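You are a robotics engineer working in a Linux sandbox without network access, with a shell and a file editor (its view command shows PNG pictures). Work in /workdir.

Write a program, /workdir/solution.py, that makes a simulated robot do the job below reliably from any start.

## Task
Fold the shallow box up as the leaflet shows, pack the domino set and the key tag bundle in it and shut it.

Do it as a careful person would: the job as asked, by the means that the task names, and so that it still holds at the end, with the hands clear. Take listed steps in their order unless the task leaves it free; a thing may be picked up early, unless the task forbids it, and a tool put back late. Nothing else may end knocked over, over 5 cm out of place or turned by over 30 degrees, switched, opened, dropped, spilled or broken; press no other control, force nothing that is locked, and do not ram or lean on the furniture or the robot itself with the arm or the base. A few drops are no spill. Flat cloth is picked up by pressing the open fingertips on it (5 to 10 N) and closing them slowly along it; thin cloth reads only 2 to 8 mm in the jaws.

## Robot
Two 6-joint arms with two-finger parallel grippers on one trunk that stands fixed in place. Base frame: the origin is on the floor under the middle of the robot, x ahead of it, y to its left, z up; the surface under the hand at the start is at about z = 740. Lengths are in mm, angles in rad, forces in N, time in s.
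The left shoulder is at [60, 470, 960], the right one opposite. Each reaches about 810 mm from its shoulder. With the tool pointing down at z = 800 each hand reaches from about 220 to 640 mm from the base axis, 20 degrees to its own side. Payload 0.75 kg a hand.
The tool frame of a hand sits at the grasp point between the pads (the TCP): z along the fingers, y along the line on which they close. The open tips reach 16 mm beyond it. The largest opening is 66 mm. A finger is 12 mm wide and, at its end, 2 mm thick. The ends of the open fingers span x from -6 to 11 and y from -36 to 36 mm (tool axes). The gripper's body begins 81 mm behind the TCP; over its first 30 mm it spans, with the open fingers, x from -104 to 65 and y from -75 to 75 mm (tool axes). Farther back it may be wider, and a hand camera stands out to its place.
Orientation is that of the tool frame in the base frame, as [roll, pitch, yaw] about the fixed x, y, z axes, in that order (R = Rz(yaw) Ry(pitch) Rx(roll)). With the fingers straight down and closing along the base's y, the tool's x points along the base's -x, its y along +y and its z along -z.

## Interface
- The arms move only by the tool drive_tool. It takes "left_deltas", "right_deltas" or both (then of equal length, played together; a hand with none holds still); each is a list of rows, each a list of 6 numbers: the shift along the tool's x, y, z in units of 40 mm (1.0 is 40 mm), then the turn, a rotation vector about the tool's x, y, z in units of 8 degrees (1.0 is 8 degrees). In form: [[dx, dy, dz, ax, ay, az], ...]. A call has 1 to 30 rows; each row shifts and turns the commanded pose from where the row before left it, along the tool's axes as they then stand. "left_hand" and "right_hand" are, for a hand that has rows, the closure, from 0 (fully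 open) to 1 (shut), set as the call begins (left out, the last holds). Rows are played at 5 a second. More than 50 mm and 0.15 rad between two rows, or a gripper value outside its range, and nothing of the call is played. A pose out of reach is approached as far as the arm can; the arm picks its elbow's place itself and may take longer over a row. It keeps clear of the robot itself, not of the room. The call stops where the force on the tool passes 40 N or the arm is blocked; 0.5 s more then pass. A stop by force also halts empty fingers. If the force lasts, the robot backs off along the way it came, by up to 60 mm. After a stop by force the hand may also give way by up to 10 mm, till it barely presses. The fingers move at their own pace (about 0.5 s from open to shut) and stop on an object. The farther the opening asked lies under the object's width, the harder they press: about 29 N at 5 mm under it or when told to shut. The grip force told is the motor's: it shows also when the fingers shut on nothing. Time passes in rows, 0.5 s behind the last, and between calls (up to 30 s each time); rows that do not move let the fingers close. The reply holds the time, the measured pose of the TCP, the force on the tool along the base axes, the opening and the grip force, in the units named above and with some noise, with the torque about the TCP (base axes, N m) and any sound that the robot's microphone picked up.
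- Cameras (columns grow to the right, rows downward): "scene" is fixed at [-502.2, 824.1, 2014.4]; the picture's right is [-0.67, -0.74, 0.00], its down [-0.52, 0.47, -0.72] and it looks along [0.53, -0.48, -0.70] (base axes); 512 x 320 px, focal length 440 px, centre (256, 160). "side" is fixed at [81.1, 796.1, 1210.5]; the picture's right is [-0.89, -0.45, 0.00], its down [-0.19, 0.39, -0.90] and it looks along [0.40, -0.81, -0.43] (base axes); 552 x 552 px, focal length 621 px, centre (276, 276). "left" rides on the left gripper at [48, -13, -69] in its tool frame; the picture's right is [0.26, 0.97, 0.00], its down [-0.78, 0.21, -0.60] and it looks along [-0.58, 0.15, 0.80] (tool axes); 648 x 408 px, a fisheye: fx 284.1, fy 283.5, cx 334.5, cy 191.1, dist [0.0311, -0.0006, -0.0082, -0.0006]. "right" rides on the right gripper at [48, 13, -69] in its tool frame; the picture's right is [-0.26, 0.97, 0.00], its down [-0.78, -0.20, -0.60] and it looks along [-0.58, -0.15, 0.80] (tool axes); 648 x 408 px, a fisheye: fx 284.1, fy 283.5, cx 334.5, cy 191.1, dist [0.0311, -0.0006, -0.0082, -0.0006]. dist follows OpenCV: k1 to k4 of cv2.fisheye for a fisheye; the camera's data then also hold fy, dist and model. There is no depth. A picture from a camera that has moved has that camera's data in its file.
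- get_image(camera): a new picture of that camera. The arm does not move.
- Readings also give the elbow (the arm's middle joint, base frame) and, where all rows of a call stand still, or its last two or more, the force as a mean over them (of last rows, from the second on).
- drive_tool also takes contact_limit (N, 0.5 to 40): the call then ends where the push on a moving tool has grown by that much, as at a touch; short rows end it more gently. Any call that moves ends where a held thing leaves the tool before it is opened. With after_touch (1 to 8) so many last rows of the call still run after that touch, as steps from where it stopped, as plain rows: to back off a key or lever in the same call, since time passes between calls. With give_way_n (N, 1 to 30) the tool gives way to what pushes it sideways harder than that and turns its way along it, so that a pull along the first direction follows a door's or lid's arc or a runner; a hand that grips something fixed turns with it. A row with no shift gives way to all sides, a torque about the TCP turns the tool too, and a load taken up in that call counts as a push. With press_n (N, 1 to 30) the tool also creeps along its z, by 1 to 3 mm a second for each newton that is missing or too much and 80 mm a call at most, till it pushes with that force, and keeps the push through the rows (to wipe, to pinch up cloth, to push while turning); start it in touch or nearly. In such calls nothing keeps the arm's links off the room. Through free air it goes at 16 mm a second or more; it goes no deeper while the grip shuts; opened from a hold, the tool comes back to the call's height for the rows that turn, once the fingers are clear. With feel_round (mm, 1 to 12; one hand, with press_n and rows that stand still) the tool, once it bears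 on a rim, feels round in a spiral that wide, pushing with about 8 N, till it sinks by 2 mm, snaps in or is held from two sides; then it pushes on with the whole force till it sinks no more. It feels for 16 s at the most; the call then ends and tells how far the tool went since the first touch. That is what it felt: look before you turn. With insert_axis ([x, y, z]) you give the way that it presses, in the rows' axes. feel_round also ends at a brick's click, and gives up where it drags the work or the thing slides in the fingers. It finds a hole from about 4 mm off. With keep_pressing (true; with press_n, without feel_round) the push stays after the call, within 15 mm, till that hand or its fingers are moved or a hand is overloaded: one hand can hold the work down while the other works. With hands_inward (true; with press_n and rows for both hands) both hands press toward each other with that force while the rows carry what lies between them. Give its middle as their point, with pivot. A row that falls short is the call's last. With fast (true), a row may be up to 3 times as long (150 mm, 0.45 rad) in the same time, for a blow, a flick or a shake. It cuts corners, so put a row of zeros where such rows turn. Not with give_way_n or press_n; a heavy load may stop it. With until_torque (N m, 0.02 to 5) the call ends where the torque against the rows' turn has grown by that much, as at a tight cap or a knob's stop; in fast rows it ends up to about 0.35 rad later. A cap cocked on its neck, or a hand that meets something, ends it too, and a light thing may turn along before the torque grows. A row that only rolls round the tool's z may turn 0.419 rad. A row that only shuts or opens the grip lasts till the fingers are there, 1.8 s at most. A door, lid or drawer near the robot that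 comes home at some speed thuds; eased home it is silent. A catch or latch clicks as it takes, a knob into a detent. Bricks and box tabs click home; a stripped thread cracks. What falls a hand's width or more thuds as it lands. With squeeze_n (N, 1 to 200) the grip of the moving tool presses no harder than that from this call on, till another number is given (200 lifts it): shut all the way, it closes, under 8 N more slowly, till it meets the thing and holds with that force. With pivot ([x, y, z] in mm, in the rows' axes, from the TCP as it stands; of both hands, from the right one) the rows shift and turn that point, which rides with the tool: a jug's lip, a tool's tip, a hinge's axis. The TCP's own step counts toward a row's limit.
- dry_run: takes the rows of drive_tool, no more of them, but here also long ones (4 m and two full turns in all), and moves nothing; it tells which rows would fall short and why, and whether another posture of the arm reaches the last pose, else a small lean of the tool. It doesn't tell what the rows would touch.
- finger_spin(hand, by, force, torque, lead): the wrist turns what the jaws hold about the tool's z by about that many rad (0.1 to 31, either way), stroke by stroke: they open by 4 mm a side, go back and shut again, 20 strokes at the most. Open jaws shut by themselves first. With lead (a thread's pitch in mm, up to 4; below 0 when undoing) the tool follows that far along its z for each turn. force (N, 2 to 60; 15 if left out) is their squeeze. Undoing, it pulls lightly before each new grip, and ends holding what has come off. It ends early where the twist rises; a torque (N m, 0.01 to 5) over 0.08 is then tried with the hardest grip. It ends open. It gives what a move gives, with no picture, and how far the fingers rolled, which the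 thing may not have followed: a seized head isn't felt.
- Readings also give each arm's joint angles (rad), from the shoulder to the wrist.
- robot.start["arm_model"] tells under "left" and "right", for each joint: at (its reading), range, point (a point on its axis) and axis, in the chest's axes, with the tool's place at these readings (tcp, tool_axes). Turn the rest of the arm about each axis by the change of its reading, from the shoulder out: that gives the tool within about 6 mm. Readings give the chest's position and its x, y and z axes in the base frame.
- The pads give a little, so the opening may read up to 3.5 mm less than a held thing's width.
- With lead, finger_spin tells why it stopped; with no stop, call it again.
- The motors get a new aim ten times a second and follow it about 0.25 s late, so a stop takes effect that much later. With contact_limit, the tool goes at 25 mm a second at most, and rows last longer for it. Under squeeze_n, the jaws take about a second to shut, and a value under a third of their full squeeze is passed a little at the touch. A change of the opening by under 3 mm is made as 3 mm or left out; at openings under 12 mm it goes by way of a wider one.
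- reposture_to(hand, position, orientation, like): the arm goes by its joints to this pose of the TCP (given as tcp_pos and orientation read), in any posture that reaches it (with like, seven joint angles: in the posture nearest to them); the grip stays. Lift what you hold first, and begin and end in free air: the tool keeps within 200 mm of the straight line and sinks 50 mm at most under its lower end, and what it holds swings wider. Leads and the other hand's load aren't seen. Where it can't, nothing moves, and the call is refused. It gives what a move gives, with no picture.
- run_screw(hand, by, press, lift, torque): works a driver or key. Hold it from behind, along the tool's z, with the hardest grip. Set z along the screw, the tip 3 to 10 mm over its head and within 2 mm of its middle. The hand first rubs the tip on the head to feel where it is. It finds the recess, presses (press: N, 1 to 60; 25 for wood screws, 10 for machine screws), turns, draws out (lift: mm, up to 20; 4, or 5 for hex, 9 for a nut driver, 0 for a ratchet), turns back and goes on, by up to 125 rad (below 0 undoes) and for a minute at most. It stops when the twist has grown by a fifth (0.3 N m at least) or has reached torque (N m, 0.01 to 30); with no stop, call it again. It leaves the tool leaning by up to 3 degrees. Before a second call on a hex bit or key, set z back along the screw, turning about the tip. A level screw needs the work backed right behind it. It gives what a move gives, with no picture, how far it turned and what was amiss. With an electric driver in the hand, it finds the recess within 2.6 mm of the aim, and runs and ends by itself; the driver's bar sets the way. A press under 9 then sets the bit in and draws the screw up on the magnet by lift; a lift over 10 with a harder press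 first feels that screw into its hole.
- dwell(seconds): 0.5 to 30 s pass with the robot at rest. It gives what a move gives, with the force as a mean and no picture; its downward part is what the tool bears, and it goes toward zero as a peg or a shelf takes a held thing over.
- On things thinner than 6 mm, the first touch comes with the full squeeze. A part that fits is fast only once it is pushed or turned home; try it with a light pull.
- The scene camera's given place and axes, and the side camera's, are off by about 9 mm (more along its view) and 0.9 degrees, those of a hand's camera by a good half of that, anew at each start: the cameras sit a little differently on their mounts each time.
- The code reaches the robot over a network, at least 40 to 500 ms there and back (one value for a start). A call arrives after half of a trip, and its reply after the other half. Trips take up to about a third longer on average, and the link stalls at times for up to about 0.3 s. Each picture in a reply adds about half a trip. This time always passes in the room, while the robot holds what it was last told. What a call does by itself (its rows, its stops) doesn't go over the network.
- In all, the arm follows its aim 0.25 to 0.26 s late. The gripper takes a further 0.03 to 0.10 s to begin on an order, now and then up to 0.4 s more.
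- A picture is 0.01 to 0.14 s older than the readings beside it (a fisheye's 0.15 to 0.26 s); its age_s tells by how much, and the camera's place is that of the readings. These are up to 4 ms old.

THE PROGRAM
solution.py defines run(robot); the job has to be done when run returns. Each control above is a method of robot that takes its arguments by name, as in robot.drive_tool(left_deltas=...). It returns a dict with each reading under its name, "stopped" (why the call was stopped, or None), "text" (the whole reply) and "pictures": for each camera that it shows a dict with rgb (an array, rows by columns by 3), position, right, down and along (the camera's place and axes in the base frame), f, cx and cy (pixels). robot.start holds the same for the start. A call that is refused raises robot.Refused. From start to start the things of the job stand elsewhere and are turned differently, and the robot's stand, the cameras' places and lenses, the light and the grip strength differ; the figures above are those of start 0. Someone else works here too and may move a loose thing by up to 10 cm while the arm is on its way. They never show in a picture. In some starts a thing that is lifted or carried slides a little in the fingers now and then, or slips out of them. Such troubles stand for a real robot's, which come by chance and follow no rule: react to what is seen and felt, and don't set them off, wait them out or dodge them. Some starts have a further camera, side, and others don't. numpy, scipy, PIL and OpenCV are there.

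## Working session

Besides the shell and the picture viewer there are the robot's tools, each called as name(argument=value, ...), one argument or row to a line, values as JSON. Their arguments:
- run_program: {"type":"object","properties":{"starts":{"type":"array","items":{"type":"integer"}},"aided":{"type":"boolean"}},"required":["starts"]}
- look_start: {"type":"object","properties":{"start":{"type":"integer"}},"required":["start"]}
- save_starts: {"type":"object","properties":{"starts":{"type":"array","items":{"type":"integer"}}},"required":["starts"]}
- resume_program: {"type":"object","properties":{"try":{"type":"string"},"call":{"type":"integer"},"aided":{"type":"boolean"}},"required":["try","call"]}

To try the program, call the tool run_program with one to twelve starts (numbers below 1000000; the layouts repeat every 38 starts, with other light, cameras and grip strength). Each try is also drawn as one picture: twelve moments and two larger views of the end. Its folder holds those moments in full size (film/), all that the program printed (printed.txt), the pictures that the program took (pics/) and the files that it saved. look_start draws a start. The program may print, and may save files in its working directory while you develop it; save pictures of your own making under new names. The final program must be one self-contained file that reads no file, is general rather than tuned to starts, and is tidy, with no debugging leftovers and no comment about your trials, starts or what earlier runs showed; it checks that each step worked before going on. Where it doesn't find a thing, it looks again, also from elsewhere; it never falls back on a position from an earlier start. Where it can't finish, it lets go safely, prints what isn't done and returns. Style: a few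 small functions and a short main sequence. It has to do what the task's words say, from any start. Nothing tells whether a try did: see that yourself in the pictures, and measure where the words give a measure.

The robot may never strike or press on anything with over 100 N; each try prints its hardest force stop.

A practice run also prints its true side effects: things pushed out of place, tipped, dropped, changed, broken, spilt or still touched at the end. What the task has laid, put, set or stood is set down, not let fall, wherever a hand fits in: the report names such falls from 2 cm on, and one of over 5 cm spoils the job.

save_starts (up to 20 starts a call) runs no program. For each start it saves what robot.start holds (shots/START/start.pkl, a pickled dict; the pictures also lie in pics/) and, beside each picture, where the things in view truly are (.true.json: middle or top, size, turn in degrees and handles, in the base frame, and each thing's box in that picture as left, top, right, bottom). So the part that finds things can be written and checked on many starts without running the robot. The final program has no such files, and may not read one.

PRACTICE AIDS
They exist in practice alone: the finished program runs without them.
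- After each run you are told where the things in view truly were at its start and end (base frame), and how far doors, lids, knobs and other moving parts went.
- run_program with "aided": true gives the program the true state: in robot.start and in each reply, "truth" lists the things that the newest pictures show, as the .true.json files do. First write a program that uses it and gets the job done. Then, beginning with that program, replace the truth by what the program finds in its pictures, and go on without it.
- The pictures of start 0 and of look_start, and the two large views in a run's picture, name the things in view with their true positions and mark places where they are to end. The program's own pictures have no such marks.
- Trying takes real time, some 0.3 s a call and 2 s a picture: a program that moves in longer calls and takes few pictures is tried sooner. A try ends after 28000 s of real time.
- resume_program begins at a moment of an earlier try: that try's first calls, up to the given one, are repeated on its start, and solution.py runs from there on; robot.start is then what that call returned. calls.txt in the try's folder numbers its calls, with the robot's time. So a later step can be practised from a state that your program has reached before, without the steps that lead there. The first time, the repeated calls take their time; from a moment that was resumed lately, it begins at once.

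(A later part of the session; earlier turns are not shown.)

```bash
cd /workdir; cat src/look.py src/dev.py src/exp.py; cat tools/build.sh; cat /tmp/t1.py; cat tools/dry.py
```

```text
# ---------------------------------------------------------------- finding things

WORLD, GRASP = Frame(), tool(0, 10)
LYING = [0, 1, 2], [0, 2, 1]      # a thing's length, width and height when it lies flat and on its side


def rest(*arms):
    """Take hands out of the way, the upper one first, each high over its own end of the table."""
    for arm in sorted(arms, key=lambda arm: -arm.target()[2]):
        way = WORLD.way((310, 400 * arm.side, 250), tool(), tip())
        if np.linalg.norm(arm.target(way.at) - way.p) > 1:
            arm.rise(120)
            try:
                arm.jump(way)
            except Failed:      # the other hand is too near for a move by the joints
                arm.go(Way(arm.target() + 100 * unit(way.p - arm.target()), None, None, np.zeros(3)))
                arm.jump(way)


def vantage(arm, target, R, distance):
    """The hand's place from which its camera sees a point clear of the fingers."""
    return Way(target - R @ (distance * vec(-0.3, 0.1 * arm.side, 0.95)), R, arm.mount[0], np.zeros(3))


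def look_from(arm, way):
    arm.jump(way)
    return View.take(arm)


def find_blank(rig):
    """Find the blank roughly, and mirror the world if its lid lies on the right."""
    for arm in rig.arms:
        arm.go(grip=0, squeeze=200)
        rest(arm)
    for side, y in ((0, -40), (1, 40), (0, -200), (1, 200)):
        arm, box = rig.arms[side], Box(450, 0, 0)
        view = look_from(arm, WORLD.way((290, y, 290), tool(), tip()))
        rest(arm)
        view.search(box, 400, 180)
        if align(view, box):
            if abs(box.pose[2]) > 90:
                rig.face(-rig.mirror[1])
                box.pose = vec(box.pose[0], -box.pose[1], (-box.pose[2]) % 360 - 180)
            return box
    raise Failed('the blank was not found')


def survey(rig):
    """Calibrate both arms and their cameras on the flat blank, and map the table."""
    postures = ((0, 0, 0), (0, 35, -90), (-80, 0, 0), (-80, 35, 90), (0, 35, 90), (40, 40, 20), (90, 35, 0),
                (90, 0, 0), (90, 25, 180), (165, 20, 0))
    for distance in (250, 280, 230):
        box, matches, rig.views = find_blank(rig), [], []
        for arm in rig.arms:
            s, target = -arm.side, box.world((0, 70 + 160 * arm.side, 0))
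            target[0] = np.clip(target[0], 400, 440)
            ways = [vantage(arm, target, tool(s * yaw, tilt, s * towards), distance) for yaw, tilt, towards in postures]
            views = [look_from(arm, way) for way in ways if arm.reaches(way)]
            matches += filter(None, (align(view, box) for view in views))
            rest(arm)
            rig.views += [*views, View.take(arm)]
        if matches:
            calibrate(rig, box, matches)
            matches = [(view, *match[:2]) for view in rig.views if len((match := view.match(box, 6))[1]) > 30]
        if all(sum(view.arm is arm for view, _, _ in matches) >= 6 for arm in rig.arms):
            if calibrate(rig, box, matches).max() < 1.2:
                rig.edge = ROOM.points()[(table_map(rig).sum(1) > 60).argmax(), 0, 0]
                for arm in rig.arms:
                    arm.resync()
                return box
    raise Failed('the cameras could not be calibrated on the blank')


def table_map(rig):
    return np.any([view.sample(view.table, ROOM.points()) > 0.9 for view in rig.views], 0)


def locate(arm, box):
    """Measure where the box lies, and how far the creases that have been worked are folded."""
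    pose, before = box.pose, box.angles
    lid_up = max(before['back'], box.expected.get('back', 0)) > 15
    v, clearance = (-50, 0) if arm is arm.rig.front else (235, 110 * lid_up)
    for u, shift, z in ((-60, 0, 140), (-70, 40, 220), (-30, -30, 180)):
        arm.hover(box.way((u, v + shift * arm.side, 0), tool(), tip()), OPEN, z + clearance)
        view = View.take(arm)
        for moved in (False, True):
            box.pose, box.angles = pose.copy(), dict(before)
            if moved:
                view.search(box, 130, 40)
            view.scan(box)
            if view.fit(box):
                box.expected = {}
                return
        box.pose, box.angles = pose, before
    raise Failed('the box was not found as expected')


def arm_for(rig, place):
    return rig.arms[int(place.pose[1] > 0)]


def grasp_tool(arm, place):
    """The hand's orientation for taking a thing across its width, leaning outward if the thing lies far off."""
    heading = np.degrees(np.arctan2(*(place.world(0 * Z) - arm.shoulder)[1::-1])) - place.pose[2]
    choices = [turn(turn(Z, heading) @ -V, tilt) @ GRASP for tilt in range(0, 41, 4)]
    return next((R for R in choices if all(arm.reaches(place.way(z * Z, R, tip())) for z in (12, 110))), choices[-1])


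def look_down(arm, place, distance):
    """Look at a place between the open fingers."""
    R = grasp_tool(arm, place)
    p = 26 * Z - R @ vec(-0.3 * distance, 0, distance)
    arm.hover(place.way(p, R, tip()), OPEN, p[2])
    return View.take(arm)


def close_in(rig, box, name, place, distances):
    """Look at a place and follow the thing that shows there until it lies whole under the hand."""
    arm = arm_for(rig, place)
    with suppress(Failed):
        for distance in distances:
            last, (u, v, _) = place, box.local(place.world(0 * Z))
            view, floor = look_down(arm, place, distance), CARD * (abs(u) < 110 and -80 < v < 285)
            found = [view.find(name, THINGS[name][order], floor) for order in LYING]
            place, whole = max(found, key=lambda result: result[1])
            if not place or arm_for(rig, place) is not arm:
                break
            if whole and distance < 200 and np.linalg.norm((place.pose - last.pose)[:2]) < 25:
                return place
    rest(arm)
    return None


def find_thing(rig, box, name):
    """Look for a thing where it was last seen, then all over the table. The hand ends up over it."""
    spots = [Frame(x, y * side) for x, y in ((460, 380), (600, 330), (580, 500), (430, 180)) for side in (-1, 1)]
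    for spot in filter(None, [rig.things.get(name), *spots]):
        if place := close_in(rig, box, name, spot, (210, 90, 90, 130, 90)[spot not in spots:]):
            rig.things[name] = place
            return place
    raise Failed(f'the {name} was not found')



# ================================================================ DEV HARNESS (not in the final program)
import os, pickle, time, traceback
np.set_printoptions(suppress=True, linewidth=220, formatter={'float': lambda v: f'{v:.1f}'.rstrip('0').rstrip('.')})
I = lambda v: str(np.round(v).astype(int).tolist()).replace(' ', '')
AB = lambda n: ''.join(w[0] for w in n.split()[2:]).upper() if n != 'shallow box lid' else 'lid'
import builtins
def print(*a): 
    with open('out.txt', 'a') as f: builtins.print(*a, file=f)
class Spy:
    def __init__(s, robot): s.r = robot; s.start = robot.start; s.Refused = robot.Refused; s.log = []; s.n = 0; s.truth = robot.start.get('truth'); s.rig = None
    def __getattr__(s, name):
        def f(**k):
            s.n += 1
            try: r = getattr(s.r, name)(**k)
            except s.r.Refused as e: print(s.n, 'REFUSED', name, str(e)[:150]); s.n -= 1; raise
            e = dict(n=s.n, f=name, r={a: b for a, b in r.items() if a not in ('arm_model', 'pictures')})
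            if name == 'get_image':
                e['pic'] = r['pictures'][k['camera']]; e['cam'] = k['camera']; s.truth = r.get('truth')
            else:
                if r['stopped']: print(s.n, 'STOP', r['stopped'][8:70])
                for l in r['text'].split('\n'):
                    if 'out of reach' in l: print(s.n, 'SHORT', l[:5], l[-70:])
                    if l.startswith('heard'): print(s.n, l)
            if s.rig: e['arms'] = {a.name: dict(goal=a.goal, at=a.at, push=a.push, errors=a.errors, side=a.side, sent=a.sent, slack=a.slack, aim=a.aim) for a in s.rig.arms}
            if STATE.get('box'): e['box'] = (STATE['box'].pose.copy(), dict(STATE['box'].angles))
            s.log.append(e); return r
        return f
STATE = {}
def truth_text(short=False):
    spy = STATE['spy']; T = spy.truth
    if not T: return ''
    m = spy.rig.mirror[1]; b = [t for t in T if t['name'] == 'shallow box']; out = ''
    if b and STATE.get('box'):
        p = vec(b[0]['centre'][0], b[0]['centre'][1] * m, b[0]['yaw'] if m > 0 else 180 - b[0]['yaw']); d = STATE['box'].pose - p; d[2] = (d[2] + 180) % 360 - 180
        out = f"d{d - STATE.setdefault('bias', d)}" if not short else ''
    seen = STATE.setdefault('seen', {}); new = {AB(t['name']): round(t['now']) for t in T if 'now' in t}
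    new = {k: v for k, v in sorted(new.items()) if abs(v - seen.get(k, 0)) > 1.5}; seen.update(new)
    return out + ' ' + ' '.join(f'{k}{v}' for k, v in new.items())
def trace(t):
    with open('out.txt', 'a') as f: f.write(t + ' ')
def dbg(tag, *arms, cam=None):
    spy = STATE.get('spy')
    if not spy: return
    spy.get_image(camera=cam or ('side' if 'side' in spy.start0['pictures'] else 'scene')); spy.log[-1]['tag'] = tag; box = STATE.get('box') or Box()
    print(spy.n, tag, *[f"{a.name[0]}{I(box.local(a.where()))} e{I(box.local(a.where()) - box.local(a.goal[0] + a.goal[1] @ a.at))} F{I(a.force @ box.axes)} w{a.width:.0f}" for a in arms], truth_text(not tag.endswith('!')))
SN = lambda n: n if isinstance(n, str) else ''.join(w[0] for w in n[0].split()) + '+-'[n[1] < 0]
_locate, _calibrate = locate, calibrate
def locate(arm, box):
    STATE['box'] = box; expect = box.expected
    try: _locate(arm, box)
    finally:
        if 'spy' in STATE and (expect or np.abs(box.pose - STATE.get('last', 0)).max() > 2): STATE['last'] = box.pose.copy(); print(STATE['spy'].n, 'at', box.pose, *[f'{SN(n)}={box.angles[n]:.0f}' for n in expect], '|', truth_text())
def calibrate(rig, box, matches):
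    e = _calibrate(rig, box, matches); STATE['box'] = box
    print('cal', len(matches), 'of', len(rig.views) - 2, 'miss', round(np.median(e), 2), round(e.max(), 2), box.pose, rig.front.errors[:6], rig.back.errors[:6]); return e
def save_state(i, rig, box, spy):
    arms = [{k: v for k, v in a.__dict__.items() if k != 'rig'} for a in rig.arms]
    views = [(v.arm.side, v.joints, v.lens) for v in rig.views] if i <= 1 else []
    rest = {k: v for k, v in rig.__dict__.items() if k not in ('robot', 'front', 'back', 'arms', 'views', 'things')}
    pickle.dump(dict(i=i, arms=arms, views=views, rig=rest, things={k: (*v.pose, v.height - TABLE) for k, v in rig.things.items()}, box=box.__dict__, bias=STATE.get('bias', 0), start0=spy.start0), open(f'state{spy.n}.pkl', 'wb'))
def load_state(d, n, spy):
    S = pickle.load(open(f'/workdir/runs/{d}/state{n}.pkl', 'rb')); spy.start = spy.start0 = S['start0']; spy.n = n; rig = Rig(spy); rig.__dict__.update(S['rig'])
    for a, v in zip(rig.arms, S['arms']): a.__dict__.update(v)
    rig.views = [View(rig.arms[int(s > 0)], j, l) for s, j, l in S['views']]; rig.things = {k: Frame(*v) for k, v in S['things'].items()}
    box = STATE['box'] = Box(); box.__dict__.update({k: v for k, v in S['box'].items() if v is not None}); STATE['bias'] = S['bias']; return S['i'], rig, box
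def which(prefix, now):
    if not isinstance(prefix, str): return prefix
    import glob; best = []
    for f in glob.glob(f'/workdir/runs/{prefix}_start*/state*.pkl'):
        r = pickle.load(open(f, 'rb'))['rig']['reading']
        best.append((sum(abs(np.subtract(r[k], now[k])).sum() for k in ('left_joint angles', 'right_joint angles')) + abs(r['t'] - now['t']) / 300, f.split('/')[-2], int(f.split('state')[-1][:-4])))
    print('resume', min(best)); return min(best)[1:]
def run(robot):
    spy = STATE['spy'] = Spy(robot); spy.start0 = robot.start; first, box = 0, None
    if DEV.get('resume'): first, rig, box = load_state(*which(DEV['resume'], robot.start), spy)
    else: rig = Rig(spy)
    spy.rig = rig; t0 = time.time()
    try:
        if box is None: box = attempt(rig, survey, tries=2); print('edge', rig.edge, 'flip', rig.mirror[1]); truth_text()
        if DEV.get('exp'): experiment(rig, box); return
        for i, (_, step, *a) in list(enumerate(STEPS))[first:]:
            save_state(i, rig, box, spy)
            if i == DEV.get('stop'): break
            if i in DEV.get('skip', ()): continue
            print('==', i, step.__name__, *map(SN, [x if not isinstance(x, int) else str(x) for x in a]), spy.n); attempt(rig, step, box, *a, tries=DEV.get('tries', 3))
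        else: rest(*rig.arms); print('ALL DONE')
    except Failed as e: print('FAILED', spy.n, e); dbg('failed', *rig.arms) if STATE.get('box') else 0
    except Exception: print(traceback.format_exc()[-700:])
    finally: pickle.dump(dict(log=spy.log, start=spy.start0, mirror=rig.mirror), open('log.pkl', 'wb')); print('real', round(time.time() - t0)); builtins.print(''.join(open('out.txt').readlines()[-3:])[-250:])

def experiment(rig, box):
    raise_back(rig, box)
    fold_wings_and_flap(rig, box)
    print('AGAIN'); let_go(rig); box.angles['wing', -1] = 85
    fold_wings_and_flap(rig, box)
    for name in THINGS: attempt(rig, pack, box, name, tries=2)
    shut_lid(rig, box)
#!/bin/bash
# tools/build.sh            -> final program;  tools/build.sh "dict(...)" -> with harness
cd /workdir
if [ -z "$1" ]; then cat src/core.py src/vision.py src/look.py src/skills.py src/main.py | grep -Ev '^ *(dbg|trace)\(' > solution.py
else (cat src/core.py src/vision.py src/look.py src/skills.py src/main.py; echo "DEV = $1"; cat src/dev.py src/exp.py) > solution.py; fi
python -c "import ast;ast.parse(open('solution.py').read())"
exec(open('/workdir/tools/dry.py').read())
place=lambda r,b,st,a: locate(a,b)
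for x,y in ((448,-147),(402,-85)):
  for back,flap in ((0,25),(2,66),(30,66),(2,41),(46,66)):
    r=fresh(x); b=Box(x,y,0); print(x,y,back,flap); b.angles.update({('wing',1):25,('wing',-1):85,'back':back,'flap':flap})
    try: raise_back(r,b); fold_wings_and_flap(r,b)
    except Failed as e: print(e)
    show()
for x,y in ((443,-5),(400,-20)):
  for back in (2,20):
    r=fresh(x); b=Box(x,y,0); print('shut',x,y,back); b.angles.update({'back':back,'flap':66})
    try: break_back(r.back,b)
    except Failed as e: print(e)
    show()
# kinematic dry run: reach, joint limits, plate, hands
exec(open('/workdir/tools/nlib.py').read())
from scipy.spatial import cKDTree
import inspect
_n=np.linspace(0,1,7); _G=np.array([(a,b,c) for a in _n for b in _n for c in _n if (a in(0,1))+(b in(0,1))+(c in(0,1))>=1])
def _box(*r): r=np.array(r,float); return r[:,0]+_G*(r[:,1]-r[:,0])
def hull(arm,w):
    f=_G[:,2:]; fin=_box((-6,11),(0,2),(16,16))*f+(1-f)*_box((-22,23),(0,33),(-64,-64)); fin=np.r_[fin,_box((-20,20),(0,33),(-83,-64))[::3]]+[0,w/2,0]
    return dict(fin=np.r_[fin,fin*[1,-1,1]],rail=np.r_[_box((-20,16),(-75,0),(-100,-81)),_box((-20,16),(0,75),(-100,-81))],d405=_box((-107,-30),(-21,21),(-123,-95)),fish=_box((25,63),vec(-10,10)-13*arm.side,(-90,-62)),motor=_box((-25,30),(-28,28),(-215,-100)))
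def body(arm,q):
    t,R,o,_=arm.chain(q); P={k:t+v@R.T for k,v in hull(arm,arm.w).items()}
    P['arm']=np.concatenate([np.linspace(o[2],o[3],25)+d*25 for d in np.r_[np.eye(3),-np.eye(3)]]); return P
WORST={}; FULL=[True]; OBST=[None]
def note(k,d,lim,x=''):
    if d<lim:
        f=sys._getframe()
        while f and not(f.f_code.co_filename=='prog' and f.f_code.co_name not in('go','jump','command','<listcomp>','stage','press','bear','rise','hover','look_from')): f=f.f_back
        k=(f.f_code.co_name if f else '',k)
        if d<WORST.get(k,(1e9,))[0]: WORST[k]=(round(float(d),2 if abs(d)<1 else 0),x)
def look(arm,q,jump=False):
    h=arm.name[0]; arm.q=q
    note(h+' reach',606-np.linalg.norm(np.subtract(*arm.chain(q)[2][[3,0]])),10); note(h+' joint',min((q-LOWEST).min(),(HIGHEST-q).min()),.07,q.round(1))
    if not jump: note(h+' wrist',abs(q[4]),.3)
    if not FULL[0]: return
    o=arm.other; P=body(arm,q); Q=body(o,o.q)
    for k,X in P.items():
        note(h+' plate',np.maximum(X[:,0]-182,X[:,2]-834).min(),10,k); note(h+' leaflet',(arm.rig.edge+360+.4*(X[:,2]-740)-X[:,0]).min(),0,k)
        if k!='fin': note(h+' table',X[:,2].min()-743,8,k)
        elif jump: note(h+' sink',X[:,2].min()-740,70)
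        if OBST[0] is not None and (jump or k!='fin'): note(h+' box',OBST[0].query(X)[0].min(),25,k)
    if np.linalg.norm(P['rail'][0]-Q['rail'][0])<450:
        for k,X in P.items():
            T=cKDTree(X)
            for k2,Y in Q.items(): note('hands',T.query(Y,distance_upper_bound=60)[0].min(),40,k+'-'+k2)
_cmd,_jump,_go=Arm.command,Arm.jump,Arm.go
def command(s,point,R,push):
    r=_cmd(s,point,R,push); q=s.solve(point-R@s.at,R); look(s,q)
    qc=s.aim+s.sag(q)+s.slack*FRICTION; note(s.name[0]+' cmdjoint',min((qc-LOWEST).min(),(HIGHEST-qc).min()),.05,qc.round(1)); note(s.name[0]+' cmdreach',qc[2]-ELBOW_BEND,.2)
    return r
def jump(s,way):
    q0=s.q; _jump(s,way); q1=s.aim
    for f in np.linspace(0,1,9): look(s,q0+f*(q1-q0),True)
def go(s,*w,grip=None,**k):
    if grip is not None: s.w=max(grip,0)
    _go(s,*w,grip=grip,**k)
Arm.command,Arm.jump,Arm.go=command,jump,go; Arm.play=lambda s,*a:None
Arm.joints=property(lambda s:s.q if hasattr(s,'q') else np.delete(s.rig.reading[s.name+'_joint angles'],2)); Arm.width=property(lambda s:s.w or 5); Arm.torque=property(lambda s:np.zeros(3)); Arm.force=property(lambda s:13*Z)
Rig.call=lambda s,*a,**k:None
def check(c,t):
    if not c and 'reach' in t: raise Failed(t)
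class View:
    take=staticmethod(lambda arm:View())
    fit=lambda *a,**k:True; scan=search=lambda *a,**k:None
start=pickle.load(open('/workdir/shots/0/start.pkl','rb'))
def fresh(x):
    rig=Rig(FakeRobot(start)); rig.edge=x-90
    for a in rig.arms: a.q=a.joints; a.w=0
    rest(*rig.arms); WORST.clear(); return rig
def show():
    for k,v in WORST.items(): print('  ',*k,*v)
def span(fn,x,ys=range(-160,50,10),yaw=0):
    ok=[]; FULL[0]=False
    for y in ys:
        rig=fresh(x)
        try: fn(rig,Box(x,y,yaw))
        except Failed: continue
        if not any(k[1][2:] in('reach','joint','cmdjoint') for k in WORST): ok.append(y)
    FULL[0]=True; return f'{ok[0]}..{ok[-1]}' if ok else 'none'
def obstacle(box,**a):
    b=Box(*box.pose); b.angles.update({n:90 for n in PANELS if n[0] in('side','front ear','back ear') or n in('front','top','inner')}); b.angles.update(a); OBST[0]=cKDTree(b.edges()[0].reshape(-1,3))
```

```bash
cd /workdir; cat runs/114_start5334/out.txt | cut -c1-260 | head -60; cat tools/retries.sh; tools/retries.sh 114 | cut -c1-220
```

```text
cal 16 of 17 miss 0.23 0.48 [437.4 -29.8 -21.6] [0.1 -0.2 0.1 -1.1 1.1 1.9] [-0.9 -0.3 -0.1 3.9 0 2.1]
cal 19 of 17 miss 0.3 0.53 [437.3 -29.3 -21.7] [0.1 -0.1 -0.1 -1.1 1.1 2.1] [-0.9 -0.3 -0.1 3.9 0 2]
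edge 208.0 flip 1.0
== 0 lay_ready domino set 65
74 domino set [391.1 -371.7 -66] [0 0 1 1 1 1]  
84 grasp r[84,-335,12] e[0,0,0] F[0,0,5] w44  
102 down r[152,-375,11] e[0,-2,1] F[-1,-1,8] w44  
== 1 lay_ready key tag bundle 106
120 key tag bundle [452.6 329.9 -67] [1 1 0 0 0 0]  
130 grasp l[-118,340,12] e[1,1,0] F[0,1,4] w39  
148 down l[-166,428,13] e[1,2,3] F[-2,0,9] w39  
== 2 loosen s+ 152
156 at [437.9 -29 -21.7] | d[0.6 0.4 0] 
w24 F[8,2,16] e[0,-6] w20 F[1,5,12] e[1,5] 189 at [410.8 -89.9 0.4] | d[-0.6 -0.6 0.2] 
w21 F[2,6,13] e[2,4] 208 at [409.8 -102.2 0.4] | d[-0.6 -0.9 0.2] 
-25 -30 -30 -26 -28 41 8.3/13 8.9/12 -8 -28 5.3/27 b7.9 | 4.7/17 4.3/20 4.0/22 3.7/23 3.3/24 2.7/21 1.0/20 -1.0/24 237 prise 45 r[66,-59,2] e[-3,0,1] F[6,2,26] w49  RS48
245 at [404.7 -102.1 -1.3] s+=22 | d[-0.6 -0.7 0.4] RS24
== 3 loosen s- 245
-28 -29 -26 -27 4 39 9.3/20 10.6/20 27 14 -4 -33 6.0/25 b4.9 | 2.7/20 2.3/20 2.0/21 2.0/22 1.7/23 1.4/24 0.4/24 -6.2/22 279 prise 45 r[-70,-64,-1] e[1,-4,-4] F[-4,5,20] w44  LS17
282 STOP in row 3 (right hand): the force on the tool passed its limit 
loosen: stopped in row 3 (right hand): the force on the tool passed its limit at 40 N (the readings are from after the stop); the commanded pose is now the measured one
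283 RETRY stopped in row 3 (right hand): the force on the tool passed its limit at 40 N (the readings are from after the stop); the commanded pose is now the measured one r[-73,-64,4] e[-3,1,4] F[0,0,0] w20 l[-107,499,250] e[0,0,0] F[0,0,0] w0  LS10
287 heard: thud
299 at [405.3 -102.1 -1.4] s-=0 | d[37.9 398.3 90.3] LS14
loosen: the box was not found as expected
300 RETRY the box was not found as expected r[-31,-21,184] e[-1,-1,4] F[-2,-2,0] w66 l[-107,499,250] e[0,0,0] F[0,0,0] w0  
315 at [405.3 -102.1 -1.4] s-=0 | d[37.9 398.3 90.3] 
loosen: the box was not found as expected
316 RETRY the box was not found as expected r[-30,-21,184] e[0,-1,4] F[-1,-2,0] w66 l[-107,499,250] e[0,0,0] F[1,0,0] w0  
331 at [405.3 -102.1 -1.4] s-=0 | d[37.9 398.3 90.3] 
loosen: the box was not found as expected
332 RETRY the box was not found as expected r[-30,-21,185] e[0,-1,5] F[-2,-3,-1] w66 l[-107,499,250] e[0,0,0] F[0,0,-1] w0  
347 at [405.3 -102.1 -1.4] s-=0 | d[37.9 398.3 90.3] 
loosen: the box was not found as expected
348 RETRY the box was not found as expected r[-30,-21,184] e[0,-1,4] F[-3,-2,-1] w66 l[-107,499,250] e[0,0,0] F[0,0,1] w0  
363 at [405.3 -102.1 -1.4] s-=0 | d[37.9 398.3 90.3] 
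loosen: the box was not found as expected
364 RETRY the box was not found as expected r[-30,-21,184] e[0,-1,4] F[-2,-3,-1] w66 l[-107,499,250] e[0,0,0] F[0,0,0] w0  
379 at [405.3 -102.1 -1.4] s-=0 | d[37.9 398.3 90.3] 
loosen: the box was not found as expected
380 RETRY the box was not found as expected r[-30,-21,184] e[0,-1,4] F[-2,-2,-1] w66 l[-107,499,250] e[0,0,0] F[0,1,0] w0  
395 at [405.3 -102.1 -1.4] s-=0 | d[37.9 398.3 90.3] 
loosen: the box was not found as expected
396 RETRY the box was not found as expected r[-30,-21,184] e[0,-1,4] F[-3,-2,-1] w66 l[-107,499,250] e[0,0,0] F[1,-2,0] w0  
FAILED 399 the box was not found as expected
400 failed r[-85,-299,250] e[3,1,0] F[2,1,0] w66 l[-107,499,250] e[0,0,0] F[0,0,0] w0  RS22
real 665
#!/bin/bash
for d in /workdir/runs/$1_*; do echo ${d#*start} $(awk '/^== /{s=$2} /RETRY/{t=$0; sub(/^[0-9]+ RETRY /,"",t); sub(/ [rl]\[.*/,"",t); sub(/the flap slipped off the finger/,"pop",t); printf "[%s %s] ", s, substr(t,1,55)} /FAILED|ALL DONE|Error|thud|REFUSED|SHORT/{printf "%s ", substr($0,1,50)}' $d/out.txt); done
5320 [2 pop] ALL DONE
5327 ALL DONE
5329 ALL DONE
5332 [0 the domino set is not between the fingers] [2 pop] ALL DONE
5333 [17 the wings and the flap do not stay in] ALL DONE
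5334 [3 stopped in row 3 (right hand): the force on the tool pa] 287 heard: thud [3 the box was not found as expected] [3 the box was not found as expected] [3 the box was not found as expected] [3 the box was not found 
5336 [0 the fingers do not pass the domino set] ALL DONE
5339 [2 pop] [17 the wings and the flap do not stay in] ALL DONE
5342 ALL DONE
5344 [17 the wings and the flap do not stay in] [19 the key tag bundle has slipped out of the hand] ALL DONE
5349 [0 the domino set has slipped out of the hand] [17 the wing does not fold over] [19 the key tag bundle has slipped out of the hand] ALL DONE
5354 ALL DONE
```

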